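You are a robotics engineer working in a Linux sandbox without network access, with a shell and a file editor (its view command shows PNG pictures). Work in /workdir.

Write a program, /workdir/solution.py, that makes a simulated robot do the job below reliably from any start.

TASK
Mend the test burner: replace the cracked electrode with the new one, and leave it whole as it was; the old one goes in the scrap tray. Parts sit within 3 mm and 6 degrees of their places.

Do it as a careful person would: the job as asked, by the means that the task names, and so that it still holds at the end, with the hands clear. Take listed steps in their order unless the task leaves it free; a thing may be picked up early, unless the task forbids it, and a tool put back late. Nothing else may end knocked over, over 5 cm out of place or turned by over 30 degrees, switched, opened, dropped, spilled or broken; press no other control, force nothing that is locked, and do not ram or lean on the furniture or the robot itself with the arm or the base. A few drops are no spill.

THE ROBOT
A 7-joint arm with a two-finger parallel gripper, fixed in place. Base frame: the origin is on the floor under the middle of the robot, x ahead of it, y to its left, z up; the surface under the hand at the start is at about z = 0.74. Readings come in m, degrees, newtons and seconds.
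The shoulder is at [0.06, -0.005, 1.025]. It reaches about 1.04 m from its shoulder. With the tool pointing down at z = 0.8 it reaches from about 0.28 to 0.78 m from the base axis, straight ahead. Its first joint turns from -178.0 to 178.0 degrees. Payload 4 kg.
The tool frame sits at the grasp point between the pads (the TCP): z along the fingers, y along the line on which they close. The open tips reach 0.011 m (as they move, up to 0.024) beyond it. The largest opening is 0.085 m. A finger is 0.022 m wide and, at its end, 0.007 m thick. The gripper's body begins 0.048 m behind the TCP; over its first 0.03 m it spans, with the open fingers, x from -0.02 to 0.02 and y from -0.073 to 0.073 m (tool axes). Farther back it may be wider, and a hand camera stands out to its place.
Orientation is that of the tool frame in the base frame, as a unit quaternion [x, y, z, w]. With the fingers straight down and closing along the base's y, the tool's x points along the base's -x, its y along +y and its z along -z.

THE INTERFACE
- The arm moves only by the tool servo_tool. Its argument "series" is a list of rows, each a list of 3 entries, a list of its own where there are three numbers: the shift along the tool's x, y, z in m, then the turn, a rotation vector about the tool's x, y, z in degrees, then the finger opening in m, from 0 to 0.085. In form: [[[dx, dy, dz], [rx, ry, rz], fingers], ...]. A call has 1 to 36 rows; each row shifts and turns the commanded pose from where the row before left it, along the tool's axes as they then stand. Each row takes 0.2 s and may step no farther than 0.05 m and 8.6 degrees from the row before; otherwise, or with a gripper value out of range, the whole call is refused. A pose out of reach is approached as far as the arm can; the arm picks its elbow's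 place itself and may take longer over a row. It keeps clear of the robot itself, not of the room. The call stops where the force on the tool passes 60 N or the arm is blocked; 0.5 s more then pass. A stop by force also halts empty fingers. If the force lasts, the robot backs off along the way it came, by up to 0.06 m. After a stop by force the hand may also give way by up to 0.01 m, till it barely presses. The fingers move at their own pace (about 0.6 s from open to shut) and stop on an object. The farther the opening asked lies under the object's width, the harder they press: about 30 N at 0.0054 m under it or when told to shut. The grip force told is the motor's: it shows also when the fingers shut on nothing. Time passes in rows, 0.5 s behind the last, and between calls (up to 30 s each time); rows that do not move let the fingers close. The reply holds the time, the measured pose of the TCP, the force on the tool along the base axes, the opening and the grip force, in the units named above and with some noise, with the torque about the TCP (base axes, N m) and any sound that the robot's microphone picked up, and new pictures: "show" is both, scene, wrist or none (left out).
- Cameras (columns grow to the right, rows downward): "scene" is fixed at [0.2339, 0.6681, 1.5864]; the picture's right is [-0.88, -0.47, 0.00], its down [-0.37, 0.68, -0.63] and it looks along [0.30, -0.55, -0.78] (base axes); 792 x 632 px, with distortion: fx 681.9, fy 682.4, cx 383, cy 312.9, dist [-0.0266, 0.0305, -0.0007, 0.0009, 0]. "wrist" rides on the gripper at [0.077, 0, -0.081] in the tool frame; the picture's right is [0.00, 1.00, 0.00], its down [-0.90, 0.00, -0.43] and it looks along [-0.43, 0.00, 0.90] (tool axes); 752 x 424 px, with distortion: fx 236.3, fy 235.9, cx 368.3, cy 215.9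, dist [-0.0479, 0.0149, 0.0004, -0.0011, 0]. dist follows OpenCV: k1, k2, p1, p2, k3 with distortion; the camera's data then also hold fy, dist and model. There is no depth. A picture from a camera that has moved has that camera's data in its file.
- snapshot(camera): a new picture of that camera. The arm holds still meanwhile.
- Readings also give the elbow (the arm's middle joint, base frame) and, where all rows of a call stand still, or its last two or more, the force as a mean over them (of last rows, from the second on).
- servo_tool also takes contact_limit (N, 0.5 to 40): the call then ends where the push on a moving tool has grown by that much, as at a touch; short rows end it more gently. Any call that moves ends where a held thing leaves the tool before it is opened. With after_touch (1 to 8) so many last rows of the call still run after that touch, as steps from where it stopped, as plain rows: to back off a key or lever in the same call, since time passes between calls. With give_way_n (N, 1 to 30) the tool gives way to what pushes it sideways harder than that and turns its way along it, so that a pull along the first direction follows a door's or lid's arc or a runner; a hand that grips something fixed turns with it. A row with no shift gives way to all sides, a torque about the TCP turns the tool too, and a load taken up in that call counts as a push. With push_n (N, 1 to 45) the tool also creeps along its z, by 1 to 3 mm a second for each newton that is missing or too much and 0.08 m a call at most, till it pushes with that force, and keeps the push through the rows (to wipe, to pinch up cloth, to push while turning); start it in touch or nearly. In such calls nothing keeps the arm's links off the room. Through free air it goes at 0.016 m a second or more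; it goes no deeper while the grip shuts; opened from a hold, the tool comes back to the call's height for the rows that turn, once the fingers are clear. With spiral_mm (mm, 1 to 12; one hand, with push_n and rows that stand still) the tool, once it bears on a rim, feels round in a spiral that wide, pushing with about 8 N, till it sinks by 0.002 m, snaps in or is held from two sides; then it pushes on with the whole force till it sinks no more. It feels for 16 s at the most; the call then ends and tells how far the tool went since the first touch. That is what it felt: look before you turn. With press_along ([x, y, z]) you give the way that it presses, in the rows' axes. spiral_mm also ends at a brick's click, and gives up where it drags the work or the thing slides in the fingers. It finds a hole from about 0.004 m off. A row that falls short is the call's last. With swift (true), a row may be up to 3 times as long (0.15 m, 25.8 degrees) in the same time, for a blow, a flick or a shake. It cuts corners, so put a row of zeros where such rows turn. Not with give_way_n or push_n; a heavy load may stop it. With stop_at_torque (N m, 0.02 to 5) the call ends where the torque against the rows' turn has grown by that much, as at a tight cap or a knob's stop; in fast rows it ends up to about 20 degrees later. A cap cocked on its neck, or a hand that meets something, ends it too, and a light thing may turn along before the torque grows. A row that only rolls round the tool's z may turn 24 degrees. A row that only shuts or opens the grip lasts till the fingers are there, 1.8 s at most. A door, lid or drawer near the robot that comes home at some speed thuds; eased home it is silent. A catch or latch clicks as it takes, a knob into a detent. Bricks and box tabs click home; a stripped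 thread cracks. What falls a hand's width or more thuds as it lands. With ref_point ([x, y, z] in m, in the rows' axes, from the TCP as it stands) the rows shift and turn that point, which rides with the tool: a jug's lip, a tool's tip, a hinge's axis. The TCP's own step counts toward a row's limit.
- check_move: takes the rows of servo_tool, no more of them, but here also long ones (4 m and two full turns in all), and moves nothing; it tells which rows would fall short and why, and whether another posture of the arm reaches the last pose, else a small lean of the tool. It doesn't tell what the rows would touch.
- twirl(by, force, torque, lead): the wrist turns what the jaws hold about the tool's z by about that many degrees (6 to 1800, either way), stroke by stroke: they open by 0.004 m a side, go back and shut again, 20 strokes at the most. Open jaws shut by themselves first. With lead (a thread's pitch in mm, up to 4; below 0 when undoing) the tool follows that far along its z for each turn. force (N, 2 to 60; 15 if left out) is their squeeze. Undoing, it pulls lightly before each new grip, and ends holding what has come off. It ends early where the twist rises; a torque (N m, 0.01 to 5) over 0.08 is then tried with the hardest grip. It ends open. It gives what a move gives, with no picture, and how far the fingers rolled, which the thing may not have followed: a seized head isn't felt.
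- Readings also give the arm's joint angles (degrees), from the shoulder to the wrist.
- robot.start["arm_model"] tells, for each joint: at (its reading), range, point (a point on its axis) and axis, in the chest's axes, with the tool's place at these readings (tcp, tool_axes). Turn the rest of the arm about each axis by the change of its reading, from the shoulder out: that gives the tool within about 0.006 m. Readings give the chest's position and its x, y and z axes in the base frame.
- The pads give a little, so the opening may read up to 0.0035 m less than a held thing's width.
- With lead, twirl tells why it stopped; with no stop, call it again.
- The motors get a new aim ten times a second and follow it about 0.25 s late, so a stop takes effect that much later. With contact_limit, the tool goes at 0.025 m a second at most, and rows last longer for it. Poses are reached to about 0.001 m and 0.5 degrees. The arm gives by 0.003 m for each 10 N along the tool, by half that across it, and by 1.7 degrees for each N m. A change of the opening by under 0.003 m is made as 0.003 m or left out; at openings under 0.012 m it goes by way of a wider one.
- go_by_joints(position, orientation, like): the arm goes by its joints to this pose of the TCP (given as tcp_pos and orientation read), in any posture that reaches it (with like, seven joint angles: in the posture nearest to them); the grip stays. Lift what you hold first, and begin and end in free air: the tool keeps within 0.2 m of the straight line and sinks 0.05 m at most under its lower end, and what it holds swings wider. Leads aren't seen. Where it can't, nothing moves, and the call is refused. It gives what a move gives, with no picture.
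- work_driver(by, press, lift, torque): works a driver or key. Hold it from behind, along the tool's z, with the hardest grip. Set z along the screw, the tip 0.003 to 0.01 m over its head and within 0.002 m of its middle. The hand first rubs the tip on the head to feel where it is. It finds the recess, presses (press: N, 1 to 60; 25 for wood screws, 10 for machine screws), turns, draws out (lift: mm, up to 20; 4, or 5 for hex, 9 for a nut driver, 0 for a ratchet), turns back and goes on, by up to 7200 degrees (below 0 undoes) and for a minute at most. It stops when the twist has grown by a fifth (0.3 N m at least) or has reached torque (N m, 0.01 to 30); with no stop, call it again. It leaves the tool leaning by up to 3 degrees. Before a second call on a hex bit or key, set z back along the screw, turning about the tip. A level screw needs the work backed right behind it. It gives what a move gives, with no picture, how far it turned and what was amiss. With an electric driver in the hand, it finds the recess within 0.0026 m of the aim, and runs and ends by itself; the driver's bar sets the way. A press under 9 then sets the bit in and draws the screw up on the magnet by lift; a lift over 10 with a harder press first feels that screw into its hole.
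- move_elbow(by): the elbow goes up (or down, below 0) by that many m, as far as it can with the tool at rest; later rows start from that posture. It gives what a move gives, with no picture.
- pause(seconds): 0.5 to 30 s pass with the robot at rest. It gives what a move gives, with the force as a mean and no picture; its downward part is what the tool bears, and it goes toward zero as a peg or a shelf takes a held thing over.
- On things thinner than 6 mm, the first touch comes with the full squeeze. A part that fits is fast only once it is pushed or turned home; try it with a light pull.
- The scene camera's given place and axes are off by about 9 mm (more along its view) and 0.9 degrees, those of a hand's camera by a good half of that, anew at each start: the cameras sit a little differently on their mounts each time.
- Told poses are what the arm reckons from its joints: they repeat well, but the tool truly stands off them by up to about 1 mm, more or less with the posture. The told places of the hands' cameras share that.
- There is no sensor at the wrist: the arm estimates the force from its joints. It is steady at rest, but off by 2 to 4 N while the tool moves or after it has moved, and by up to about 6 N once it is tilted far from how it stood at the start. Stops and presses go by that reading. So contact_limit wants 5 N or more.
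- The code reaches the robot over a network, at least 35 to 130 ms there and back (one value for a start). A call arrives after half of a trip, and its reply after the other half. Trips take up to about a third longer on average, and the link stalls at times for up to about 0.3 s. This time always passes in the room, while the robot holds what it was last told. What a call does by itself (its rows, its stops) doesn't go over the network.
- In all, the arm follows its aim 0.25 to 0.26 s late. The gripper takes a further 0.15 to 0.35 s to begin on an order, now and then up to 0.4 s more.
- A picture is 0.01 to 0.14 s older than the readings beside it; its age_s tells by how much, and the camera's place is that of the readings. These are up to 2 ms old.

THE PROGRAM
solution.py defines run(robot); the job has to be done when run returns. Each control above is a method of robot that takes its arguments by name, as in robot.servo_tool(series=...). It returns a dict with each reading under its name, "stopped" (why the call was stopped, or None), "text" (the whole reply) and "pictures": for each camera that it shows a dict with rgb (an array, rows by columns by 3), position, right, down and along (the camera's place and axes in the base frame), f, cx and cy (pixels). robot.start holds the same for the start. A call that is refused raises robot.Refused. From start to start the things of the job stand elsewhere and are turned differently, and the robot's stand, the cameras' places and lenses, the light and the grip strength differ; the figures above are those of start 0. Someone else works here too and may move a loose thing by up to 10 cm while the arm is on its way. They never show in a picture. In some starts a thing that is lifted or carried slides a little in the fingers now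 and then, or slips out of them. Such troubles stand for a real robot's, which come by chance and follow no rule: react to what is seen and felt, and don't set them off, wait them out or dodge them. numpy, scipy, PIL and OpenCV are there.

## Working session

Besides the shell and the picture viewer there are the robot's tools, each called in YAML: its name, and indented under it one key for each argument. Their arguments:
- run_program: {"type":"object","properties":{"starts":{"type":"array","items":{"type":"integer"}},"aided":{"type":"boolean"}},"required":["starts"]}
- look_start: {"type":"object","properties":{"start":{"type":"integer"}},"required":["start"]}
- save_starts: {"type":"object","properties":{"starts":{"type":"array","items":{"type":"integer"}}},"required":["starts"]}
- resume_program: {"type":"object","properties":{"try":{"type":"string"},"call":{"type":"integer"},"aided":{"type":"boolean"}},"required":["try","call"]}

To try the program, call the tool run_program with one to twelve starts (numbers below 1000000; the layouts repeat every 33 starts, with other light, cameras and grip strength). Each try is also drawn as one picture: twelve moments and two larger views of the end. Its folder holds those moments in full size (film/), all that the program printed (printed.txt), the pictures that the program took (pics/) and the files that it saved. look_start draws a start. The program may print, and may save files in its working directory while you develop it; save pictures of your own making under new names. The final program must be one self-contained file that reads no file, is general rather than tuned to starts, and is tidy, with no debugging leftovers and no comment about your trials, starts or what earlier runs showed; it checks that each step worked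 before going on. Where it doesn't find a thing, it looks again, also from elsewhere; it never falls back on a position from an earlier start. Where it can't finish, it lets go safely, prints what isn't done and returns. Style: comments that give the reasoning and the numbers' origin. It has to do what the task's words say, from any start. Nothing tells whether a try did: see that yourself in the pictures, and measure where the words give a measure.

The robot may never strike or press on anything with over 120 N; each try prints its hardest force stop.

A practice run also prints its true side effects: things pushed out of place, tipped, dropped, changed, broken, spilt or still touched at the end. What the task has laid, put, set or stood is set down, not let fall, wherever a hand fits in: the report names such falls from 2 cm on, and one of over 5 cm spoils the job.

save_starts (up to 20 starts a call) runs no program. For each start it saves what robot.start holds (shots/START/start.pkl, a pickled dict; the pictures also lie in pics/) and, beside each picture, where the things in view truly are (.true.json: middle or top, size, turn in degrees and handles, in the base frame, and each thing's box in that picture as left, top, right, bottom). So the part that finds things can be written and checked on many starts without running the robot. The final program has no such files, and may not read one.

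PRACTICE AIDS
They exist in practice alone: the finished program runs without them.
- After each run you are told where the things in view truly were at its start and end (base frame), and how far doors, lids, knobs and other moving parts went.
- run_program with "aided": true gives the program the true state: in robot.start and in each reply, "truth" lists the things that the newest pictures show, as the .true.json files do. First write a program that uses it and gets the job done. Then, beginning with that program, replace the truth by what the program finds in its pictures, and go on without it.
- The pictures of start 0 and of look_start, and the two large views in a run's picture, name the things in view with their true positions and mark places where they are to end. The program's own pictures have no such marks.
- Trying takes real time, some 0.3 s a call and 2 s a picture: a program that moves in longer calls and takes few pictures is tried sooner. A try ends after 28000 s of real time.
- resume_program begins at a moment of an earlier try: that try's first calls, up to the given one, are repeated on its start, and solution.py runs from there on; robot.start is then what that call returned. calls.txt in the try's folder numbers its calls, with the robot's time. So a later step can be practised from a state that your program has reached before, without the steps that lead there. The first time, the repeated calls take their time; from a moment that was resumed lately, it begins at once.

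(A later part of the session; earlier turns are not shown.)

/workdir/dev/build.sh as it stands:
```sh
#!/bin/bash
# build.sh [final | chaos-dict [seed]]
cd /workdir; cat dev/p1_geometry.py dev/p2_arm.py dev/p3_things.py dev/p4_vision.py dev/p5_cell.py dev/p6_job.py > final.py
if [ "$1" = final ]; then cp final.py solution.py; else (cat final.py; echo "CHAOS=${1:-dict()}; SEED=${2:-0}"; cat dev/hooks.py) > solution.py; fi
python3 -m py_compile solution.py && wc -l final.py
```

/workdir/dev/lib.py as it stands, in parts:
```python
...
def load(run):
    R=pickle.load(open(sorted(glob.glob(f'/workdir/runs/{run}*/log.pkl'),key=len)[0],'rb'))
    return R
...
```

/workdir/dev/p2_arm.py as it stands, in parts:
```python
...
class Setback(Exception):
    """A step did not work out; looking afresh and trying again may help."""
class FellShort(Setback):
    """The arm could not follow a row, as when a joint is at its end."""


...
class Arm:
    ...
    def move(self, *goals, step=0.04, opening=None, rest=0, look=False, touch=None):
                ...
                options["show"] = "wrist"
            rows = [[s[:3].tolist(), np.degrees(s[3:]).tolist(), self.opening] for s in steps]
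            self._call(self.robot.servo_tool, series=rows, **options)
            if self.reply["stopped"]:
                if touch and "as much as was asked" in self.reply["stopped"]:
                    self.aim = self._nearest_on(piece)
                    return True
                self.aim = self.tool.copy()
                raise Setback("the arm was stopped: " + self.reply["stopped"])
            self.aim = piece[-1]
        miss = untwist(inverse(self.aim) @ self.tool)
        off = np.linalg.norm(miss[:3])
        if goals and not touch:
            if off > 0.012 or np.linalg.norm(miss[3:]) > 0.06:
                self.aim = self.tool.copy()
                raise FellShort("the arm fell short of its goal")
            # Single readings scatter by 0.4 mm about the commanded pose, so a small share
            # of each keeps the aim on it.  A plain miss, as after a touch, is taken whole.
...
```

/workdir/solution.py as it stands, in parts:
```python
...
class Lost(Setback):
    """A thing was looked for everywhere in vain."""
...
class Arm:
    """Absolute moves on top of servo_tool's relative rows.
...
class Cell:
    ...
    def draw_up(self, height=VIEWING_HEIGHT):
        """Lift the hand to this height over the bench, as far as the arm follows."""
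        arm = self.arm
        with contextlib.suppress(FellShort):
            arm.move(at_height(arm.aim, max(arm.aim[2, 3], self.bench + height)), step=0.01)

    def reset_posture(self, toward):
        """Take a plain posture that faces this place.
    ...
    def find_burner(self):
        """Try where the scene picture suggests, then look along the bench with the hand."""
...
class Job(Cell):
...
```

```bash
cd /workdir; python3 - <<'E'
import pickle,glob,numpy as np
for f in sorted(glob.glob('shots/*/start.pkl'),key=lambda f:int(f.split('/')[1])):
    s=pickle.load(open(f,'rb')); p=np.array(s['tcp_pos'])
    print(f.split('/')[1],np.round(p,2),round(float(np.hypot(p[0]-.06,p[1])),2),np.round(s['orientation'],2),np.int32(s['joint angles']))
E
grep -l "blocked" runs/*/printed.txt runs/*/log.txt
```

```text
0 [ 0.5  -0.21  1.04] 0.49 [0. 1. 0. 0.] [  -2   28   40   75  -17   82 -138]
1 [0.44 0.14 1.11] 0.4 [0. 1. 0. 0.] [-16  18 -52  78  14  89 145]
2 [0.45 0.09 1.09] 0.4 [0. 1. 0. 0.] [-31  24 -68  83  22  86 144]
3 [0.47 0.28 1.02] 0.49 [ 0.  1. -0. -0.] [ 24  27 -16  76   7  77 139]
4 [0.29 0.36 1.02] 0.42 [0. 1. 0. 0.] [ 55  17  -2  90   0  72 122]
5 [0.39 0.16 1.05] 0.37 [0. 1. 0. 0.] [ -9  12 -43  95   8  76 144]
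6 [-0.02  0.38  1.09] 0.38 [0. 1. 0. 0.] [ 90  10 -13  86   2  83  75]
7 [-0.01  0.38  1.07] 0.38 [0. 1. 0. 0.] [96 10 -4 90  0 79 79]
8 [0.32 0.33 1.03] 0.42 [-0.  1. -0. -0.] [ 51  16  -1  89   0  74 127]
9 [0.4  0.11 1.1 ] 0.36 [0. 1. 0. 0.] [-38  21 -78  87  20  88 139]
10 [0.44 0.18 1.07] 0.42 [0. 1. 0. 0.] [ -7  21 -47  83  15  82 139]
11 [0.03 0.46 1.02] 0.46 [0. 1. 0. 0.] [92 22 -1 84  0 73 86]
12 [0.48 0.26 1.06] 0.49 [0. 1. 0. 0.] [ 17  27 -23  71  10  83 140]
13 [ 0.43 -0.15  1.11] 0.4 [0. 1. 0. 0.] [   5   12   34   83   -7   86 -150]
14 [0.28 0.36 1.08] 0.43 [0. 1. 0. 0.] [ 57  15   0  81   0  82 121]
15 [0.02 0.38 1.09] 0.38 [0. 1. 0. 0.] [95  9  0 88  0 82 83]
16 [0.43 0.11 1.12] 0.39 [ 0.  1. -0.  0.] [-32  24 -75  81  23  92 139]
17 [0.35 0.25 1.1 ] 0.38 [0. 1. 0. 0.] [ 30  10 -12  84   2  85 136]
18 [0.01 0.43 1.06] 0.43 [0. 1. 0. 0.] [91 17 -7 83  2 79 80]
19 [0.4  0.18 1.03] 0.39 [0. 1. 0. 0.] [  0  15 -36  94   9  73 142]
20 [0.43 0.33 1.06] 0.5 [0. 1. 0. 0.] [ 39  26  -3  69   1  84 137]
21 [0.33 0.27 1.08] 0.38 [0. 1. 0. 0.] [ 40  10  -5  88   1  81 133]
22 [ 0.35 -0.3   1.05] 0.42 [-0.  1.  0.  0.] [ -43   14    2   87    0   77 -133]
23 [0.48 0.26 1.03] 0.49 [0. 1. 0. 0.] [ 15  28 -25  75  12  78 138]
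24 [-0.09  0.36  1.06] 0.39 [0. 1. 0. 0.] [ 75  18 -50  88  14  80  53]
25 [0.44 0.32 1.07] 0.5 [0. 1. 0. 0.] [ 38  26  -4  69   2  84 137]
26 [ 0.4  -0.23  1.1 ] 0.41 [0. 1. 0. 0.] [ -13   13   27   82   -6   86 -139]
27 [0.35 0.3  1.07] 0.42 [-0.  1.  0.  0.] [ 43  14  -3  85   0  79 133]
28 [0.28 0.36 1.09] 0.43 [0. 1. 0. 0.] [ 58  15   0  79   0  84 121]
29 [0.41 0.21 1.09] 0.41 [0. 1. 0. 0.] [  6  16 -33  83   8  83 140]
30 [0.34 0.3  1.06] 0.42 [-0.  1.  0.  0.] [ 46  14   0  85   0  79 133]
31 [0.33 0.32 1.03] 0.42 [0. 1. 0. 0.] [ 50  16   0  89   0  74 130]
32 [0.3  0.33 1.08] 0.41 [0. 1. 0. 0.] [ 52  13   0  84   0  81 126]
100 [0.24 0.29 1.11] 0.34 [ 0.  1. -0.  0.] [ 58   3   0  91   0  85 121]
101 [0.19 0.42 1.05] 0.44 [0. 1. 0. 0.] [ 71  18  -1  83   0  78 107]
102 [0.2  0.32 1.1 ] 0.35 [0. 1. 0. 0.] [ 66   4   0  91   0  84 113]
103 [0.32 0.33 1.06] 0.42 [0. 1. 0. 0.] [ 52  15   0  85   0  79 128]
104 [0.41 0.21 1.08] 0.41 [0. 1. 0. 0.] [  5  16 -34  84   9  82 139]
105 [0.22 0.38 1.02] 0.41 [ 0.  1.  0. -0.] [ 66  16  -1  93   0  70 111]
106 [0.26 0.35 1.06] 0.4 [0. 1. 0. 0.] [ 57  13  -3  89   0  77 119]
107 [ 0.54 -0.08  1.03] 0.48 [-0.  1.  0.  0.] [  14   27   41   79  -18   79 -153]
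108 [0.42 0.19 1.1 ] 0.41 [0. 1. 0. 0.] [  5  15 -30  81   7  85 144]
109 [0.45 0.12 1.03] 0.41 [0. 1. 0. 0.] [-20  23 -54  90  19  76 142]
110 [0.47 0.27 1.02] 0.49 [ 0.  1.  0. -0.] [ 23  27 -16  76   7  76 140]
111 [ 0.41 -0.21  1.08] 0.41 [0. 1. 0. 0.] [  -1   14   39   86   -9   82 -139]
112 [ 0.44 -0.13  1.09] 0.4 [0. 1. 0. 0.] [   0   12   24   84   -5   84 -155]
113 [0.26 0.34 1.04] 0.39 [0. 1. 0. 0.] [ 56  12  -3  93   0  74 120]
114 [0.54 0.08 1.01] 0.49 [0. 1. 0. 0.] [-20  35 -53  77  28  80 147]
115 [0.45 0.31 1.05] 0.49 [-0.  1.  0.  0.] [ 36  25  -2  72   1  82 140]
116 [-0.08  0.45  1.04] 0.47 [-0.  1.  0.  0.] [ 92  25 -24  77  10  79  63]
117 [0.04 0.46 1.02] 0.46 [0. 1. 0. 0.] [91 21 -1 83  0 74 87]
118 [0.44 0.12 1.05] 0.4 [0. 1. 0. 0.] [-25  24 -63  89  21  80 140]
119 [0.15 0.43 1.07] 0.44 [ 0.  1. -0. -0.] [ 74  18  -4  80   1  81 100]
120 [0.3  0.29 1.04] 0.38 [-0.  1. -0.  0.] [ 49  10  -2  95   0  73 128]
121 [0.41 0.2  1.11] 0.41 [0. 1. 0. 0.] [  9  14 -27  79   6  87 143]
122 [0.43 0.04 1.1 ] 0.37 [0. 1. 0. 0.] [-48  27 -85  86  27  90 143]
123 [-0.09  0.41  1.01] 0.44 [0. 1. 0. 0.] [ 87  22 -32  89  12  72  57]
124 [0.04 0.44 1.04] 0.44 [0. 1. 0. 0.] [92 18  0 85  0 75 87]
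125 [0.38 0.27 1.12] 0.41 [0. 1. 0. 0.] [ 39  13   0  78   0  88 140]
126 [0.26 0.38 1.05] 0.43 [0. 1. 0. 0.] [ 60  16  -2  85   0  77 117]
127 [0.24 0.39 1.09] 0.43 [0. 1. 0. 0.] [ 72  16  11  78  -3  85 118]
128 [0.44 0.14 1.06] 0.4 [0. 1. 0. 0.] [-22  23 -62  88  21  81 138]
129 [-0.08  0.37  1.11] 0.39 [0. 1. 0. 0.] [ 66  20 -63  82  18  88  51]
130 [0.28 0.36 1.01] 0.43 [0. 1. 0. 0.] [ 56  17  -1  91   0  70 121]
131 [0.51 0.13 1.01] 0.47 [0. 1. 0. 0.] [-13  31 -48  82  23  76 142]
132 [ 0.49 -0.24  1.01] 0.49 [0. 1. 0. 0.] [  -6   28   35   80  -16   76 -136]
133 [0.46 0.16 1.03] 0.44 [0. 1. 0. 0.] [ -9  24 -46  85  18  77 141]
134 [0.34 0.31 1.08] 0.42 [0. 1. 0. 0.] [ 46  14  -1  82   0  82 132]
135 [-0.01  0.43  1.08] 0.44 [0. 1. 0. 0.] [93 17 -7 79  2 82 79]
136 [0.46 0.05 1.1 ] 0.4 [0. 1. 0. 0.] [-41  34 -88  81  35  96 138]
137 [0.42 0.18 1.08] 0.4 [-0.  1. -0. -0.] [  2  15 -32  84   8  82 145]
138 [0.36 0.26 1.09] 0.4 [-0.  1. -0.  0.] [ 31  12 -12  85   2  83 136]
139 [0.34 0.32 1.05] 0.42 [0. 1. 0. 0.] [ 47  16   0  86   0  77 131]
140 [ 0.52 -0.14  1.03] 0.48 [0. 1. 0. 0.] [   8   28   42   78  -18   80 -146]
141 [0.41 0.22 1.1 ] 0.41 [0. 1. 0. 0.] [  8  15 -32  80   8  86 139]
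142 [0.25 0.39 1.09] 0.43 [ 0.  1. -0.  0.] [ 71  16  10  79  -2  85 119]
143 [0.07 0.48 1.02] 0.48 [0. 1. 0. 0.] [88 24  0 79  0 76 91]
144 [0.42 0.13 1.05] 0.38 [0. 1. 0. 0.] [-23  18 -58  93  16  76 143]
145 [0.44 0.15 1.05] 0.4 [0. 1. 0. 0.] [-21  23 -61  89  21  79 138]
146 [0.38 0.25 1.12] 0.41 [0. 1. 0. 0.] [ 33  13  -6  78   1  88 140]
147 [0.07 0.46 1.01] 0.46 [0. 1. 0. 0.] [87 21 -2 86  1 71 90]
148 [ 0.44 -0.09  1.11] 0.39 [ 0.  1. -0.  0.] [  13   11   33   83   -6   87 -160]
149 [0.35 0.3  1.06] 0.42 [0. 1. 0. 0.] [ 42  14  -3  86   0  78 134]
150 [0.47 0.31 1.01] 0.51 [0. 1. 0. 0.] [ 32  29  -8  73   4  76 139]
151 [0.32 0.28 1.02] 0.39 [-0.  1.  0.  0.] [ 46  12  -1  97   0  70 132]
152 [0.01 0.46 1.02] 0.46 [0. 1. 0. 0.] [95 22  0 83  0 73 84]
153 [0.33 0.32 1.1 ] 0.42 [0. 1. 0. 0.] [ 51  14   0  80   0  85 129]
154 [0.44 0.15 1.1 ] 0.4 [0. 1. 0. 0.] [-22  23 -66  81  21  88 137]
155 [0.46 0.25 1.08] 0.47 [0. 1. 0. 0.] [ 21  23 -17  72   6  85 141]
156 [0.42 0.19 1.07] 0.41 [0. 1. 0. 0.] [  2  16 -34  86   9  79 142]
157 [0.4  0.18 1.1 ] 0.38 [0. 1. 0. 0.] [ -3  13 -39  85   8  84 143]
158 [0.35 0.35 1.02] 0.45 [0. 1. 0. 0.] [ 44  21  -8  85   3  73 126]
159 [ 0.44 -0.1   1.11] 0.4 [-0.  1.  0.  0.] [  11   12   34   83   -7   86 -157]
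160 [-0.01  0.38  1.1 ] 0.38 [-0.  1.  0.  0.] [95  9 -6 85  1 84 78]
161 [0.27 0.42 1.01] 0.47 [0. 1. 0. 0.] [ 61  23  -1  82   0  73 116]
162 [0.46 0.29 1.06] 0.49 [0. 1. 0. 0.] [ 26  26 -14  71   6  83 139]
163 [0.14 0.44 1.02] 0.45 [0. 1. 0. 0.] [75 20 -4 87  1 72 99]
164 [ 0.43 -0.14  1.11] 0.4 [0. 1. 0. 0.] [   5   12   33   82   -6   87 -152]
165 [0.45 0.31 1.05] 0.5 [0. 1. 0. 0.] [ 36  26  -2  71   1  82 140]
166 [0.28 0.33 1.03] 0.39 [ 0.  1. -0. -0.] [ 55  13  -1  94   0  72 123]
167 [0.32 0.3  1.08] 0.4 [0. 1. 0. 0.] [ 47  11  -2  87   0  80 130]
168 [0.46 0.04 1.06] 0.4 [0. 1. 0. 0.] [-37  23 -62  88  20  81 153]
169 [0.13 0.35 1.11] 0.36 [0. 1. 0. 0.] [ 77   6   0  88   0  85 101]
170 [0.06 0.37 1.09] 0.37 [-0.  1. -0.  0.] [88  8 -1 89  0 82 90]
171 [0.42 0.23 1.12] 0.43 [0. 1. 0. 0.] [ 21  16 -16  75   4  89 142]
172 [0.16 0.4  1.08] 0.41 [-0.  1.  0.  0.] [ 76  14   0  83   0  82 104]
173 [0.4  0.23 1.12] 0.41 [0. 1. 0. 0.] [ 24  13 -13  78   3  88 142]
174 [-0.03  0.38  1.11] 0.38 [0. 1. 0. 0.] [ 87  10 -19  83   3  86  73]
175 [ 0.46 -0.    1.05] 0.4 [-0.  1.  0.  0.] [128 -49  76  92  47  98 130]
176 [0.19 0.42 1.02] 0.44 [ 0.  1.  0. -0.] [ 72  19   0  88   0  72 107]
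177 [0.38 0.29 1.02] 0.43 [ 0.  1.  0. -0.] [ 35  18  -8  89   2  71 135]
178 [0.44 0.01 1.11] 0.38 [-0.  1.  0.  0.] [-51  27 -84  84  27  92 149]
179 [0.47 0.07 1.09] 0.42 [0. 1. 0. 0.] [-32  27 -69  81  25  88 144]
229 [-0.01  0.46  1.02] 0.46 [0. 1. 0. 0.] [95 23 -5 83  2 73 79]
runs/060_start229/printed.txt
```

View /workdir/runs/060_start229/film.png

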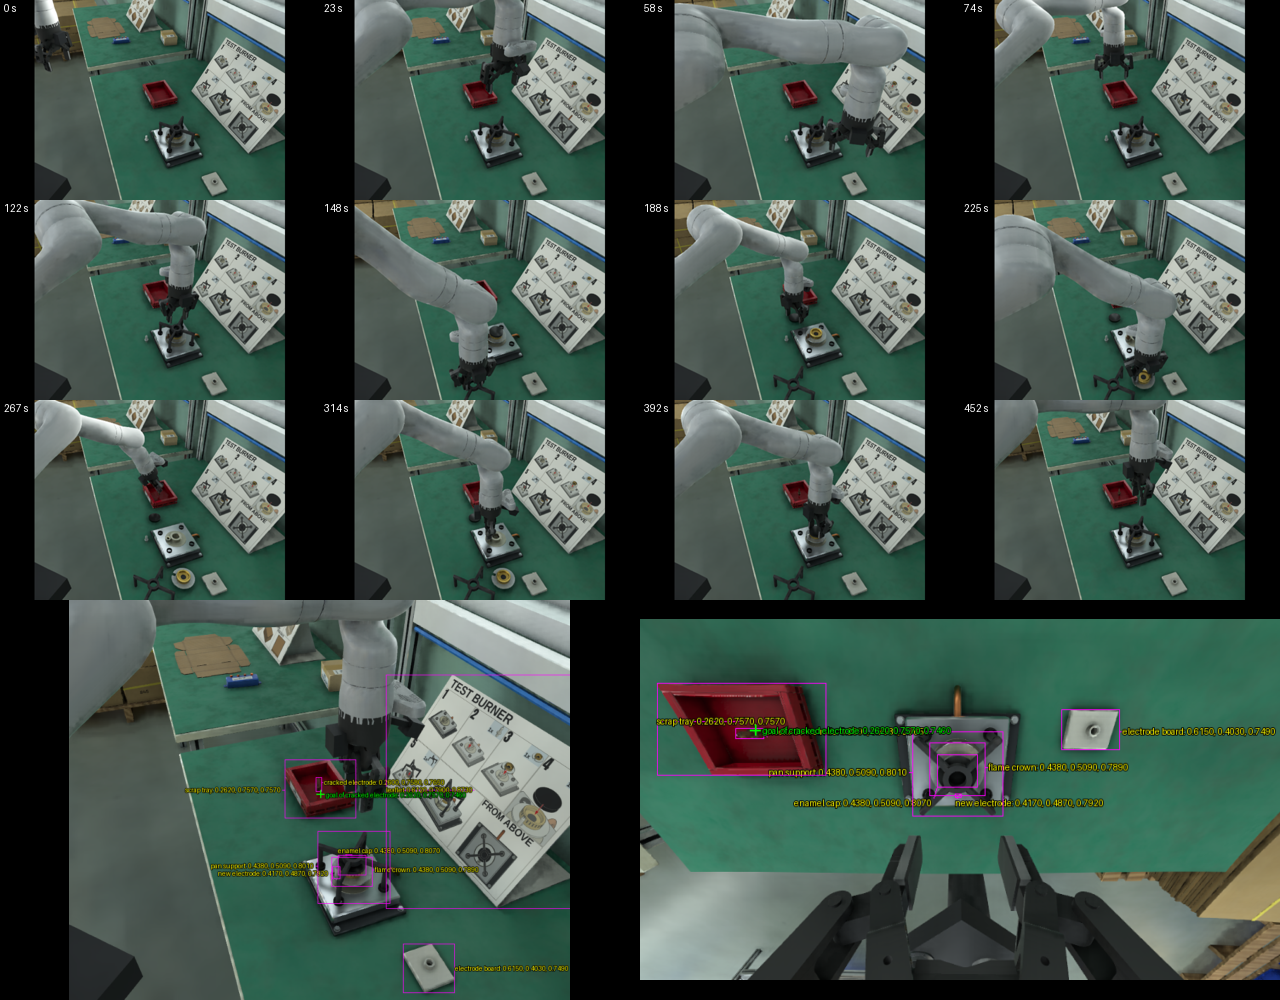

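```bash
cd /workdir; (cat dev/cand_060.py; cat <<'E'


_r=Arm._read
def _read(self,reply):
    _r(self,reply)
    print(reply['time'],reply.get('stopped'),reply['tcp_pos'],reply['joint angles'],reply['elbow'],reply['force'],[l for l in reply['text'].split('\n') if 'reach' in l or 'heard' in l or 'body' in l and 'stopped' not in l])
Arm._read=_read
def _cal(self,place):
    for _ in range(2):
        try: self.reset_posture(place); break
        except Setback as e: self.draw_up()
    raise Lost('stop')
Cell.calibrate=_cal
def run(robot):
    job=Job(robot)
    try: job.find_burner()
    except Lost: pass
E
) > solution.py
```

```text
(no output)
```

run_program:
  starts: [229,152,11]
  aided: true

```text
start 229: the program ran to its end; ended at 5 s after 6 calls; force stops 0; side effects: none; picture: runs/062_start229/film.png
truly, at the start (base frame, m): new electrode middle [0.334, 0.471, 0.759], turned -126.0 degrees; flame crown middle [0.439, 0.509, 0.789], turned -135.0 degrees; enamel cap middle [0.439, 0.509, 0.807], turned -45.0 degrees; pan support middle [0.439, 0.509, 0.801], turned -45.0 degrees; cracked electrode middle [0.417, 0.487, 0.792], turned -45.0 degrees; scrap tray top [0.262, 0.757, 0.746], turned -45.0 degrees
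truly, at the end (base frame, m): new electrode middle [0.334, 0.471, 0.759], turned -126.0 degrees; flame crown middle [0.439, 0.509, 0.789], turned -135.0 degrees; enamel cap middle [0.439, 0.509, 0.807], turned -45.0 degrees; pan support middle [0.439, 0.509, 0.801], turned -45.0 degrees; cracked electrode middle [0.417, 0.487, 0.792], turned -45.0 degrees; scrap tray top [0.262, 0.757, 0.746], turned -45.0 degrees
0.0 None [-0.0107, 0.4595, 1.0153] [95.2, 23.0, -5.0, 83.3, 2.0, 73.8, 79.6] [0.0508, 0.1639, 1.412] [0.0, 0.0, 0.0] []
1.1 None [-0.0108, 0.4595, 1.0153] [95.2, 23.0, -5.0, 83.3, 2.0, 73.8, 79.6] [0.05, 0.164, 1.4121] [0.2, 0.1, -0.2] []
2.1 stopped in row 2: the arm was blocked (arm near the robot's body); the commanded pose is now the measured one [-0.0105, 0.4544, 1.0199] [95.0, 22.1, -5.4, 83.8, 2.1, 74.1, 79.5] [0.0521, 0.1582, 1.415] [0.1, 0.8, 0.8] []
2.9 None [-0.0108, 0.4543, 1.0188] [95.0, 22.2, -5.4, 83.9, 2.1, 74.0, 79.5] [0.0521, 0.1582, 1.415] [-0.3, 1.2, 0.5] []
3.7 None [-0.0108, 0.4543, 1.0187] [95.0, 22.2, -5.4, 83.9, 2.1, 74.0, 79.5] [0.0521, 0.1582, 1.415] [0.0, 1.2, 0.4] []
4.6 stopped in row 2: the arm was blocked (arm near the robot's body); the commanded pose is now the measured one [-0.0104, 0.4524, 1.0199] [94.8, 21.9, -5.6, 84.1, 2.1, 74.0, 79.4] [0.0521, 0.1563, 1.4151] [-1.6, 0.7, 0.2] []
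5.4 None [-0.0104, 0.4523, 1.0195] [94.8, 21.9, -5.6, 84.2, 2.1, 74.0, 79.4] [0.0521, 0.1563, 1.4151] [-1.6, 0.4, 0.2] []

start 152: the program ran to its end; ended at 9 s after 3 calls; force stops 0; side effects: none; picture: runs/062_start152/film.png
truly, at the start (base frame, m): new electrode middle [0.636, 0.376, 0.759], turned 84.0 degrees; flame crown middle [0.368, 0.438, 0.789], turned -135.0 degrees; enamel cap middle [0.368, 0.438, 0.807], turned -45.0 degrees; pan support middle [0.368, 0.438, 0.801], turned -45.0 degrees; cracked electrode middle [0.346, 0.416, 0.792], turned -45.0 degrees; scrap tray top [0.191, 0.686, 0.746], turned -45.0 degrees; scrap tray middle [0.191, 0.686, 0.757], turned -45.0 degrees
truly, at the end (base frame, m): new electrode middle [0.636, 0.376, 0.759], turned 84.0 degrees; flame crown middle [0.368, 0.438, 0.789], turned -135.0 degrees; enamel cap middle [0.368, 0.438, 0.807], turned -45.0 degrees; pan support middle [0.368, 0.438, 0.801], turned -45.0 degrees; cracked electrode middle [0.346, 0.416, 0.792], turned -45.0 degrees; scrap tray top [0.191, 0.686, 0.746], turned -45.0 degrees; electrode board middle [0.545, 0.332, 0.749], turned -45.0 degrees
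0.0 None [0.0134, 0.4594, 1.0164] [95.0, 22.4, -0.9, 83.9, 0.4, 73.7, 84.0] [0.0511, 0.16, 1.4139] [0.0, 0.0, 0.0] []
1.2 None [0.0133, 0.4594, 1.0164] [95.0, 22.4, -0.9, 83.9, 0.4, 73.7, 84.0] [0.0511, 0.16, 1.4139] [0.1, 0.0, 0.0] []
4.0 None [0.0218, 0.3777, 1.0799] [68.7, 11.9, -33.4, 89.0, 6.6, 81.0, 77.4] [0.0959, 0.0751, 1.4371] [0.7, 1.3, 1.7] []
8.7 None [0.2844, 0.3112, 1.0803] [49.5, 10.3, -5.6, 88.8, 1.2, 81.1, -0.6] [0.1121, 0.0528, 1.4389] [-0.5, 1.3, -0.6] []

start 11: the program ran to its end; ended at 9 s after 3 calls; force stops 0; side effects: none; picture: runs/062_start11/film.png
truly, at the start (base frame, m): new electrode middle [0.685, 0.349, 0.759], turned 11.0 degrees; flame crown middle [0.439, 0.438, 0.789], turned -135.0 degrees; enamel cap middle [0.438, 0.438, 0.807], turned -45.0 degrees; pan support middle [0.438, 0.438, 0.801], turned -45.0 degrees; cracked electrode middle [0.417, 0.416, 0.792], turned -45.0 degrees; scrap tray top [0.262, 0.686, 0.746], turned -45.0 degrees; scrap tray middle [0.262, 0.686, 0.757], turned -45.0 degrees
truly, at the end (base frame, m): new electrode middle [0.685, 0.349, 0.759], turned 11.0 degrees; flame crown middle [0.439, 0.438, 0.789], turned -135.0 degrees; enamel cap middle [0.438, 0.438, 0.807], turned -45.0 degrees; pan support middle [0.438, 0.438, 0.801], turned -45.0 degrees; cracked electrode middle [0.417, 0.416, 0.792], turned -45.0 degrees; scrap tray top [0.262, 0.686, 0.746], turned -45.0 degrees
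0.0 None [0.0329, 0.4586, 1.0184] [92.2, 22.0, -1.5, 84.1, 0.6, 73.9, 86.2] [0.0591, 0.1579, 1.4149] [0.0, 0.0, 0.0] []
1.0 None [0.0328, 0.4586, 1.0184] [92.2, 22.0, -1.5, 84.1, 0.6, 73.9, 86.2] [0.0591, 0.1579, 1.4149] [0.0, 0.0, 0.0] []
3.8 None [0.0391, 0.379, 1.0798] [65.7, 12.0, -33.9, 88.9, 6.7, 81.0, 79.8] [0.1, 0.0741, 1.4371] [-1.7, 0.2, -2.0] []
8.6 None [0.3063, 0.2944, 1.08] [45.8, 10.4, -5.1, 88.7, 0.9, 81.2, -0.2] [0.1159, 0.0501, 1.4391] [-0.5, 0.0, -0.3] []
```

```bash
cd /workdir; cp dev/cand_060.py solution.py
```

```text
(no output)
```

```bash
cd /workdir; python3 - <<'E'
def rep(p,*pairs):
    s=open(p).read()
    for a,b in pairs:
        assert s.count(a)==1,(a,s.count(a)); s=s.replace(a,b)
    open(p,'w').write(s)
rep('dev/p2_arm.py',
('''    """The arm could not follow a row, as when a joint is at its end."""''','''    """The arm could not follow a row: a joint is at its end, or it keeps off its own stand."""'''),
('''                raise Setback("the arm was stopped: " + self.reply["stopped"])
''','''                kind = FellShort if "near the robot" in self.reply["stopped"] else Setback
                raise kind("the arm was stopped: " + self.reply["stopped"])
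'''))
E
dev/build.sh final; cat > dev/probe.txt <<'E'


_r=Arm._read
def _read(self,reply):
    _r(self,reply)
    print(reply['time'],(reply.get('stopped') or '')[:60],np.round(reply['tcp_pos'],2),np.int32(reply['joint angles']),np.int32(reply['force']))
Arm._read=_read
def _cal(self,place):
    self.reset_posture(place)
    raise Lost('stop')
Cell.calibrate=_cal
def run(robot):
    job=Job(robot)
    try: job.find_burner()
    except Lost: pass
E
cat dev/probe.txt >> solution.py
```

```text
1845 final.py
```

run_program:
  starts: [229,116,123,135,160]
  aided: true

```text
start 229: the program ran to its end; ended at 7 s after 3 calls; force stops 0; side effects: none; picture: runs/063_start229/film.png
truly, at the start (base frame, m): new electrode middle [0.334, 0.471, 0.759], turned -126.0 degrees; flame crown middle [0.439, 0.509, 0.789], turned -135.0 degrees; enamel cap middle [0.439, 0.509, 0.807], turned -45.0 degrees; pan support middle [0.439, 0.509, 0.801], turned -45.0 degrees; cracked electrode middle [0.417, 0.487, 0.792], turned -45.0 degrees; scrap tray top [0.262, 0.757, 0.746], turned -45.0 degrees
truly, at the end (base frame, m): new electrode middle [0.334, 0.471, 0.759], turned -126.0 degrees; flame crown middle [0.439, 0.509, 0.789], turned -135.0 degrees; enamel cap middle [0.439, 0.509, 0.807], turned -45.0 degrees; pan support middle [0.439, 0.509, 0.801], turned -45.0 degrees; cracked electrode middle [0.417, 0.487, 0.792], turned -45.0 degrees; scrap tray top [0.262, 0.757, 0.746], turned -45.0 degrees
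0.0  [-0.01  0.46  1.02] [95 23 -5 83  2 73 79] [0 0 0]
1.3  [-0.01  0.46  1.02] [95 23 -5 83  2 73 79] [0 0 0]
2.2 stopped in row 2: the arm was blocked (arm near the robot's  [-0.01  0.46  1.02] [95 22 -5 83  2 74 79] [0 1 1]
7.0  [0.29 0.31 1.08] [50 10 -3 88  0 81  0] [-1  0  0]

start 116: the program ran to its end; ended at 7 s after 3 calls; force stops 0; side effects: none; picture: runs/063_start116/film.png
truly, at the start (base frame, m): new electrode middle [0.31, 0.317, 0.759], turned -145.0 degrees; flame crown middle [0.297, 0.509, 0.789], turned -135.0 degrees; enamel cap middle [0.297, 0.509, 0.807], turned -45.0 degrees; pan support middle [0.297, 0.509, 0.801], turned -45.0 degrees; cracked electrode middle [0.275, 0.487, 0.792], turned -45.0 degrees; scrap tray top [0.12, 0.757, 0.746], turned -45.0 degrees
truly, at the end (base frame, m): new electrode middle [0.31, 0.317, 0.759], turned -145.0 degrees; flame crown middle [0.297, 0.509, 0.789], turned -135.0 degrees; enamel cap middle [0.297, 0.509, 0.807], turned -45.0 degrees; pan support middle [0.297, 0.509, 0.801], turned -45.0 degrees; cracked electrode middle [0.275, 0.487, 0.792], turned -45.0 degrees; scrap tray top [0.12, 0.757, 0.746], turned -45.0 degrees; electrode board middle [0.474, 0.403, 0.749], turned -45.0 degrees
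0.0  [-0.08  0.45  1.04] [ 92  25 -24  77  10  79  63] [0 0 0]
1.2  [-0.08  0.45  1.04] [ 92  25 -24  77  10  79  63] [0 0 0]
3.2  [-0.05  0.36  1.08] [ 74  12 -41  89   8  81  63] [0 0 0]
7.2  [0.22 0.34 1.08] [62  9 -1 89  0 80  0] [0 0 0]

start 123: the program ran to its end; ended at 7 s after 3 calls; force stops 0; side effects: none; picture: runs/063_start123/film.png
truly, at the start (base frame, m): new electrode middle [0.45, 0.503, 0.759], turned -72.0 degrees; flame crown middle [0.297, 0.509, 0.789], turned -135.0 degrees; enamel cap middle [0.297, 0.509, 0.807], turned -45.0 degrees; pan support middle [0.297, 0.509, 0.801], turned -45.0 degrees; cracked electrode middle [0.275, 0.487, 0.792], turned -45.0 degrees; scrap tray top [0.12, 0.757, 0.746], turned -45.0 degrees
truly, at the end (base frame, m): new electrode middle [0.45, 0.503, 0.759], turned -72.0 degrees; flame crown middle [0.297, 0.509, 0.789], turned -135.0 degrees; enamel cap middle [0.297, 0.509, 0.807], turned -45.0 degrees; pan support middle [0.297, 0.509, 0.801], turned -45.0 degrees; cracked electrode middle [0.275, 0.487, 0.792], turned -45.0 degrees; scrap tray top [0.12, 0.757, 0.746], turned -45.0 degrees; electrode board middle [0.474, 0.403, 0.749], turned -45.0 degrees
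0.0  [-0.09  0.41  1.01] [ 87  22 -32  89  12  72  57] [0 0 0]
1.4  [-0.09  0.41  1.01] [ 87  22 -32  89  12  72  57] [0 0 0]
3.9  [-0.07  0.35  1.08] [ 65  17 -60  88  15  82  53] [ 0  0 -1]
7.3  [0.22 0.35 1.08] [62 10 -2 89  0 81  0] [0 0 0]

start 135: the program ran to its end; ended at 8 s after 3 calls; force stops 0; side effects: none; picture: runs/063_start135/film.png
truly, at the start (base frame, m): new electrode middle [0.566, 0.219, 0.759], turned -61.0 degrees; flame crown middle [0.403, 0.403, 0.789], turned -135.0 degrees; enamel cap middle [0.403, 0.403, 0.807], turned -45.0 degrees; pan support middle [0.403, 0.403, 0.801], turned -45.0 degrees; cracked electrode middle [0.381, 0.381, 0.792], turned -45.0 degrees; scrap tray top [0.226, 0.65, 0.746], turned -45.0 degrees
truly, at the end (base frame, m): new electrode middle [0.566, 0.219, 0.759], turned -61.0 degrees; flame crown middle [0.403, 0.403, 0.789], turned -135.0 degrees; enamel cap middle [0.403, 0.403, 0.807], turned -45.0 degrees; pan support middle [0.403, 0.403, 0.801], turned -45.0 degrees; cracked electrode middle [0.381, 0.381, 0.792], turned -45.0 degrees; scrap tray top [0.226, 0.65, 0.746], turned -45.0 degrees; electrode board middle [0.58, 0.297, 0.749], turned -45.0 degrees
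0.0  [-0.01  0.43  1.08] [93 17 -7 79  2 82 79] [0 0 0]
1.3  [-0.01  0.43  1.08] [93 17 -7 79  2 82 79] [0 0 0]
3.5  [0.   0.37 1.08] [ 68  12 -37  89   7  80  73] [ 1  0 -1]
7.9  [0.29 0.31 1.08] [46 10 -7 89  1 80  0] [2 2 0]

start 160: the program ran to its end; ended at 7 s after 3 calls; force stops 0; side effects: none; picture: runs/063_start160/film.png
truly, at the start (base frame, m): new electrode middle [0.256, 0.456, 0.759], turned -23.0 degrees; flame crown middle [0.333, 0.545, 0.789], turned -135.0 degrees; enamel cap middle [0.332, 0.544, 0.807], turned -45.0 degrees; pan support middle [0.332, 0.544, 0.801], turned -45.0 degrees; cracked electrode middle [0.311, 0.522, 0.792], turned -45.0 degrees; scrap tray top [0.156, 0.792, 0.746], turned -45.0 degrees
truly, at the end (base frame, m): new electrode middle [0.256, 0.456, 0.759], turned -23.0 degrees; flame crown middle [0.333, 0.545, 0.789], turned -135.0 degrees; enamel cap middle [0.332, 0.544, 0.807], turned -45.0 degrees; pan support middle [0.332, 0.544, 0.801], turned -45.0 degrees; cracked electrode middle [0.311, 0.522, 0.792], turned -45.0 degrees; scrap tray top [0.156, 0.792, 0.746], turned -45.0 degrees; electrode board middle [0.509, 0.438, 0.749], turned -45.0 degrees
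0.0  [-0.01  0.38  1.1 ] [95  9 -6 85  1 84 78] [0 0 0]
1.1  [-0.01  0.38  1.1 ] [95  9 -6 85  1 84 78] [0 0 0]
2.0  [-0.01  0.38  1.1 ] [95  9 -6 85  1 84 78] [0 0 0]
6.7  [0.24 0.34 1.08] [63 10  0 89  0 80  1] [0 0 0]
```

```bash
cd /workdir; dev/build.sh final
```

```text
1845 final.py
```

```bash
cd /workdir; awk 'length>100' solution.py; cmp solution.py final.py && cp solution.py dev/cand_064.py; tail -12 solution.py
```

```text
def run(robot):
    job = Job(robot)
    try:
        job.work()
        print("The burner is whole again with the new electrode; the old one is in the scrap tray.")
    except Setback as reason:
        print(f"Stopped, since {reason}. Not done: {'; '.join(job.left_undone())}.")
    with contextlib.suppress(Setback):
        job.free_hand()
        job.draw_up(0.24)  # a hand's length clear of the burner
```

run_program:
  starts: [232,233,234,235,236,237,238,239,240,241,242]

```text
start 232: the program ran to its end; ended at 464 s after 202 calls; force stops 0; side effects: none; picture: runs/064_start232/film.png
truly, at the start (base frame, m): new electrode middle [0.487, 0.451, 0.759], turned 65.0 degrees; flame crown middle [0.332, 0.474, 0.789], turned -135.0 degrees; enamel cap middle [0.332, 0.474, 0.807], turned -45.0 degrees; pan support middle [0.332, 0.474, 0.801], turned -45.0 degrees; cracked electrode middle [0.31, 0.452, 0.792], turned -45.0 degrees; scrap tray top [0.156, 0.721, 0.746], turned -45.0 degrees; electrode board middle [0.509, 0.368, 0.749], turned -45.0 degrees; leaflet middle [0.46, 0.704, 0.873], turned -53.0 degrees; scrap tray middle [0.156, 0.721, 0.757], turned -45.0 degrees
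truly, at the end (base frame, m): new electrode middle [0.311, 0.452, 0.792], turned 64.0 degrees; flame crown middle [0.333, 0.474, 0.789], turned -136.0 degrees; enamel cap middle [0.333, 0.474, 0.807], turned -45.0 degrees; pan support middle [0.333, 0.474, 0.801], turned -45.0 degrees; cracked electrode middle [0.155, 0.723, 0.765], turned -65.0 degrees; scrap tray top [0.156, 0.721, 0.746], turned -45.0 degrees; leaflet middle [0.46, 0.704, 0.873], turned -53.0 degrees; electrode board middle [0.509, 0.368, 0.749], turned -45.0 degrees; scrap tray middle [0.156, 0.721, 0.757], turned -45.0 degrees
Trying again: the arm was stopped: stopped in row 28: the held thing left the tool; the commanded pose is now the measured one.
The burner is whole again with the new electrode; the old one is in the scrap tray.

start 233: the program ran to its end; ended at 446 s after 203 calls; force stops 0; side effects: none; picture: runs/064_start233/film.png
truly, at the start (base frame, m): new electrode middle [0.526, 0.464, 0.759], turned -70.0 degrees; flame crown middle [0.368, 0.438, 0.789], turned -135.0 degrees; enamel cap middle [0.368, 0.438, 0.807], turned -45.0 degrees; pan support middle [0.368, 0.438, 0.801], turned -45.0 degrees; cracked electrode middle [0.346, 0.416, 0.792], turned -45.0 degrees; scrap tray top [0.191, 0.686, 0.746], turned -45.0 degrees; scrap tray middle [0.191, 0.686, 0.757], turned -45.0 degrees; electrode board middle [0.545, 0.332, 0.749], turned -45.0 degrees
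truly, at the end (base frame, m): new electrode middle [0.345, 0.416, 0.792], turned -74.0 degrees; flame crown middle [0.369, 0.438, 0.789], turned -137.0 degrees; enamel cap middle [0.369, 0.439, 0.807], turned -45.0 degrees; pan support middle [0.369, 0.438, 0.801], turned -45.0 degrees; cracked electrode middle [0.19, 0.685, 0.765], turned -66.0 degrees; scrap tray top [0.191, 0.686, 0.746], turned -45.0 degrees; electrode board middle [0.545, 0.332, 0.749], turned -45.0 degrees; leaflet middle [0.641, 0.585, 0.873], turned -34.0 degrees; scrap tray middle [0.191, 0.686, 0.757], turned -45.0 degrees
The burner is whole again with the new electrode; the old one is in the scrap tray.

start 234: the program ran to its end; ended at 454 s after 205 calls; force stops 0; side effects: none; picture: runs/064_start234/film.png
truly, at the start (base frame, m): new electrode middle [0.566, 0.219, 0.759], turned -61.0 degrees; flame crown middle [0.403, 0.403, 0.789], turned -135.0 degrees; enamel cap middle [0.403, 0.403, 0.807], turned -45.0 degrees; pan support middle [0.403, 0.403, 0.801], turned -45.0 degrees; cracked electrode middle [0.381, 0.381, 0.792], turned -45.0 degrees; scrap tray top [0.226, 0.65, 0.746], turned -45.0 degrees; electrode board middle [0.58, 0.297, 0.749], turned -45.0 degrees; leaflet middle [0.54, 0.664, 0.873], turned -33.0 degrees
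truly, at the end (base frame, m): new electrode middle [0.381, 0.382, 0.792], turned -58.0 degrees; flame crown middle [0.403, 0.403, 0.789], turned -137.0 degrees; enamel cap middle [0.403, 0.402, 0.807], turned -50.0 degrees; pan support middle [0.404, 0.403, 0.801], turned -45.0 degrees; cracked electrode middle [0.226, 0.654, 0.765], turned -45.0 degrees; scrap tray top [0.226, 0.651, 0.746], turned -45.0 degrees; electrode board middle [0.58, 0.297, 0.749], turned -45.0 degrees; leaflet middle [0.54, 0.664, 0.873], turned -33.0 degrees; scrap tray middle [0.226, 0.651, 0.757], turned -45.0 degrees
The burner is whole again with the new electrode; the old one is in the scrap tray.

start 235: the program ran to its end; ended at 542 s after 246 calls; force stops 0; side effects: none; picture: runs/064_start235/film.png
truly, at the start (base frame, m): new electrode middle [0.471, 0.262, 0.759], turned -141.0 degrees; flame crown middle [0.403, 0.403, 0.789], turned -135.0 degrees; enamel cap middle [0.403, 0.403, 0.807], turned -45.0 degrees; pan support middle [0.403, 0.403, 0.801], turned -45.0 degrees; cracked electrode middle [0.381, 0.381, 0.792], turned -45.0 degrees; scrap tray top [0.226, 0.651, 0.746], turned -45.0 degrees; scrap tray middle [0.226, 0.651, 0.757], turned -45.0 degrees
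truly, at the end (base frame, m): new electrode middle [0.381, 0.382, 0.792], turned -143.0 degrees; flame crown middle [0.403, 0.403, 0.789], turned -138.0 degrees; enamel cap middle [0.403, 0.403, 0.807], turned -39.0 degrees; pan support middle [0.403, 0.403, 0.801], turned -45.0 degrees; cracked electrode middle [0.225, 0.651, 0.765], turned -45.0 degrees; scrap tray top [0.226, 0.651, 0.746], turned -45.0 degrees; leaflet middle [0.645, 0.527, 0.873], turned -38.0 degrees; electrode board middle [0.58, 0.297, 0.749], turned -45.0 degrees; scrap tray middle [0.226, 0.651, 0.757], turned -45.0 degrees
The burner is whole again with the new electrode; the old one is in the scrap tray.

start 236: the program ran to its end; ended at 453 s after 203 calls; force stops 0; side effects: none; picture: runs/064_start236/film.png
truly, at the start (base frame, m): new electrode middle [0.536, 0.36, 0.759], turned 140.0 degrees; flame crown middle [0.439, 0.438, 0.789], turned -135.0 degrees; enamel cap middle [0.438, 0.438, 0.807], turned -45.0 degrees; pan support middle [0.438, 0.438, 0.801], turned -45.0 degrees; cracked electrode middle [0.417, 0.416, 0.792], turned -45.0 degrees; scrap tray top [0.262, 0.686, 0.746], turned -45.0 degrees; electrode board middle [0.615, 0.332, 0.749], turned -45.0 degrees
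truly, at the end (base frame, m): new electrode middle [0.416, 0.417, 0.792], turned 140.0 degrees; flame crown middle [0.439, 0.439, 0.789], turned -138.0 degrees; enamel cap middle [0.438, 0.439, 0.807], turned -45.0 degrees; pan support middle [0.438, 0.439, 0.801], turned -45.0 degrees; cracked electrode middle [0.261, 0.687, 0.765], turned -5.0 degrees; scrap tray top [0.262, 0.686, 0.746], turned -45.0 degrees; electrode board middle [0.615, 0.332, 0.749], turned -45.0 degrees; leaflet middle [0.688, 0.566, 0.873], turned -40.0 degrees; scrap tray middle [0.262, 0.686, 0.757], turned -45.0 degrees
The burner is whole again with the new electrode; the old one is in the scrap tray.

start 237: the program ran to its end; ended at 452 s after 204 calls; force stops 0; side effects: none; picture: runs/064_start237/film.png
truly, at the start (base frame, m): new electrode middle [0.263, 0.435, 0.759], turned -120.0 degrees; flame crown middle [0.368, 0.438, 0.789], turned -135.0 degrees; enamel cap middle [0.368, 0.438, 0.807], turned -45.0 degrees; pan support middle [0.368, 0.438, 0.801], turned -45.0 degrees; cracked electrode middle [0.346, 0.416, 0.792], turned -45.0 degrees; scrap tray top [0.191, 0.686, 0.746], turned -45.0 degrees; scrap tray middle [0.191, 0.686, 0.757], turned -45.0 degrees
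truly, at the end (base frame, m): new electrode middle [0.345, 0.417, 0.792], turned -120.0 degrees; flame crown middle [0.368, 0.439, 0.789], turned -137.0 degrees; enamel cap middle [0.367, 0.438, 0.807], turned -45.0 degrees; pan support middle [0.367, 0.439, 0.801], turned -45.0 degrees; cracked electrode middle [0.19, 0.687, 0.765], turned -65.0 degrees; scrap tray top [0.191, 0.686, 0.746], turned -45.0 degrees; electrode board middle [0.545, 0.332, 0.749], turned -45.0 degrees; leaflet middle [0.52, 0.673, 0.873], turned -34.0 degrees; scrap tray middle [0.191, 0.686, 0.757], turned -45.0 degrees
The burner is whole again with the new electrode; the old one is in the scrap tray.

start 238: the program ran to its end; ended at 453 s after 203 calls; force stops 0; side effects: none; picture: runs/064_start238/film.png
truly, at the start (base frame, m): new electrode middle [0.459, 0.527, 0.759], turned 128.0 degrees; flame crown middle [0.368, 0.509, 0.789], turned -135.0 degrees; enamel cap middle [0.368, 0.509, 0.807], turned -45.0 degrees; pan support middle [0.368, 0.509, 0.801], turned -45.0 degrees; cracked electrode middle [0.346, 0.487, 0.792], turned -45.0 degrees; scrap tray top [0.191, 0.757, 0.746], turned -45.0 degrees
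truly, at the end (base frame, m): new electrode middle [0.346, 0.488, 0.792], turned 128.0 degrees; flame crown middle [0.368, 0.509, 0.789], turned -136.0 degrees; enamel cap middle [0.368, 0.509, 0.807], turned -45.0 degrees; pan support middle [0.368, 0.509, 0.801], turned -45.0 degrees; cracked electrode middle [0.19, 0.757, 0.765], turned -85.0 degrees; scrap tray top [0.191, 0.757, 0.746], turned -45.0 degrees; leaflet middle [0.603, 0.652, 0.873], turned -42.0 degrees; electrode board middle [0.545, 0.403, 0.749], turned -45.0 degrees; scrap tray middle [0.191, 0.757, 0.757], turned -45.0 degrees
The burner is whole again with the new electrode; the old one is in the scrap tray.

start 239: the program ran to its end; ended at 472 s after 211 calls; force stops 0; side effects: none; picture: runs/064_start239/film.png
truly, at the start (base frame, m): new electrode middle [0.656, -0.034, 0.767], turned -37.0 degrees; flame crown middle [0.62, 0.05, 0.789], turned 180.0 degrees; enamel cap middle [0.62, 0.05, 0.807], turned -90.0 degrees; pan support middle [0.62, 0.05, 0.801], turned -90.0 degrees; cracked electrode middle [0.589, 0.05, 0.792], turned -90.0 degrees; scrap tray top [0.67, 0.35, 0.746], turned -90.0 degrees
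truly, at the end (base frame, m): new electrode middle [0.589, 0.05, 0.792], turned -37.0 degrees; flame crown middle [0.62, 0.05, 0.789], turned -180.0 degrees; enamel cap middle [0.62, 0.05, 0.807], turned -90.0 degrees; pan support middle [0.621, 0.05, 0.801], turned -90.0 degrees; cracked electrode middle [0.67, 0.351, 0.765], turned -90.0 degrees; scrap tray top [0.67, 0.35, 0.746], turned -90.0 degrees; leaflet middle [0.867, 0.025, 0.873], turned -102.0 degrees; electrode board middle [0.67, -0.15, 0.749], turned -90.0 degrees; scrap tray middle [0.67, 0.35, 0.757], turned -90.0 degrees
Trying again: the flame crown is not where it was.
The burner is whole again with the new electrode; the old one is in the scrap tray.

start 240: the program ran to its end; ended at 458 s after 204 calls; force stops 0; side effects: none; picture: runs/064_start240/film.png
truly, at the start (base frame, m): new electrode middle [0.571, 0.345, 0.759], turned -94.0 degrees; flame crown middle [0.333, 0.545, 0.789], turned -135.0 degrees; enamel cap middle [0.332, 0.544, 0.807], turned -45.0 degrees; pan support middle [0.332, 0.544, 0.801], turned -45.0 degrees; cracked electrode middle [0.311, 0.522, 0.792], turned -45.0 degrees; scrap tray top [0.156, 0.792, 0.746], turned -45.0 degrees; electrode board middle [0.509, 0.438, 0.749], turned -45.0 degrees; leaflet middle [0.588, 0.628, 0.873], turned -42.0 degrees
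truly, at the end (base frame, m): new electrode middle [0.311, 0.523, 0.792], turned -92.0 degrees; flame crown middle [0.333, 0.544, 0.789], turned -136.0 degrees; enamel cap middle [0.332, 0.543, 0.807], turned -45.0 degrees; pan support middle [0.332, 0.544, 0.801], turned -45.0 degrees; cracked electrode middle [0.155, 0.794, 0.765], turned -86.0 degrees; scrap tray top [0.156, 0.792, 0.746], turned -45.0 degrees; leaflet middle [0.588, 0.628, 0.873], turned -42.0 degrees; electrode board middle [0.509, 0.438, 0.749], turned -45.0 degrees; scrap tray middle [0.156, 0.792, 0.757], turned -45.0 degrees
The burner is whole again with the new electrode; the old one is in the scrap tray.

start 241: the program ran to its end; ended at 453 s after 206 calls; force stops 0; side effects: none; picture: runs/064_start241/film.png
truly, at the start (base frame, m): new electrode middle [0.769, 0.376, 0.759], turned -62.0 degrees; flame crown middle [0.439, 0.439, 0.789], turned -135.0 degrees; enamel cap middle [0.438, 0.438, 0.807], turned -45.0 degrees; pan support middle [0.438, 0.438, 0.801], turned -45.0 degrees; cracked electrode middle [0.416, 0.416, 0.792], turned -45.0 degrees; scrap tray top [0.262, 0.686, 0.746], turned -45.0 degrees; electrode board middle [0.615, 0.332, 0.749], turned -45.0 degrees
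truly, at the end (base frame, m): new electrode middle [0.416, 0.417, 0.792], turned -91.0 degrees; flame crown middle [0.439, 0.439, 0.789], turned -138.0 degrees; enamel cap middle [0.439, 0.438, 0.807], turned -45.0 degrees; pan support middle [0.439, 0.439, 0.801], turned -45.0 degrees; cracked electrode middle [0.262, 0.688, 0.765], turned -5.0 degrees; scrap tray top [0.262, 0.686, 0.746], turned -45.0 degrees; electrode board middle [0.615, 0.332, 0.749], turned -45.0 degrees; leaflet middle [0.595, 0.685, 0.873], turned -38.0 degrees; scrap tray middle [0.262, 0.686, 0.757], turned -45.0 degrees
The burner is whole again with the new electrode; the old one is in the scrap tray.

start 242: the program ran to its end; ended at 473 s after 214 calls; force stops 0; side effects: none; picture: runs/064_start242/film.png
truly, at the start (base frame, m): new electrode middle [0.685, 0.349, 0.759], turned 11.0 degrees; flame crown middle [0.439, 0.438, 0.789], turned -135.0 degrees; enamel cap middle [0.438, 0.438, 0.807], turned -45.0 degrees; pan support middle [0.438, 0.438, 0.801], turned -45.0 degrees; cracked electrode middle [0.417, 0.416, 0.792], turned -45.0 degrees; scrap tray top [0.262, 0.686, 0.746], turned -45.0 degrees
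truly, at the end (base frame, m): new electrode middle [0.417, 0.417, 0.792], turned 15.0 degrees; flame crown middle [0.438, 0.439, 0.789], turned -135.0 degrees; enamel cap middle [0.438, 0.439, 0.807], turned -45.0 degrees; pan support middle [0.438, 0.439, 0.801], turned -45.0 degrees; cracked electrode middle [0.26, 0.688, 0.765], turned -5.0 degrees; scrap tray top [0.262, 0.686, 0.746], turned -45.0 degrees; electrode board middle [0.615, 0.332, 0.749], turned -45.0 degrees; leaflet middle [0.709, 0.588, 0.873], turned -39.0 degrees; scrap tray middle [0.262, 0.686, 0.757], turned -45.0 degrees
Trying again: the flame crown is not where it was.
The burner is whole again with the new electrode; the old one is in the scrap tray.
```

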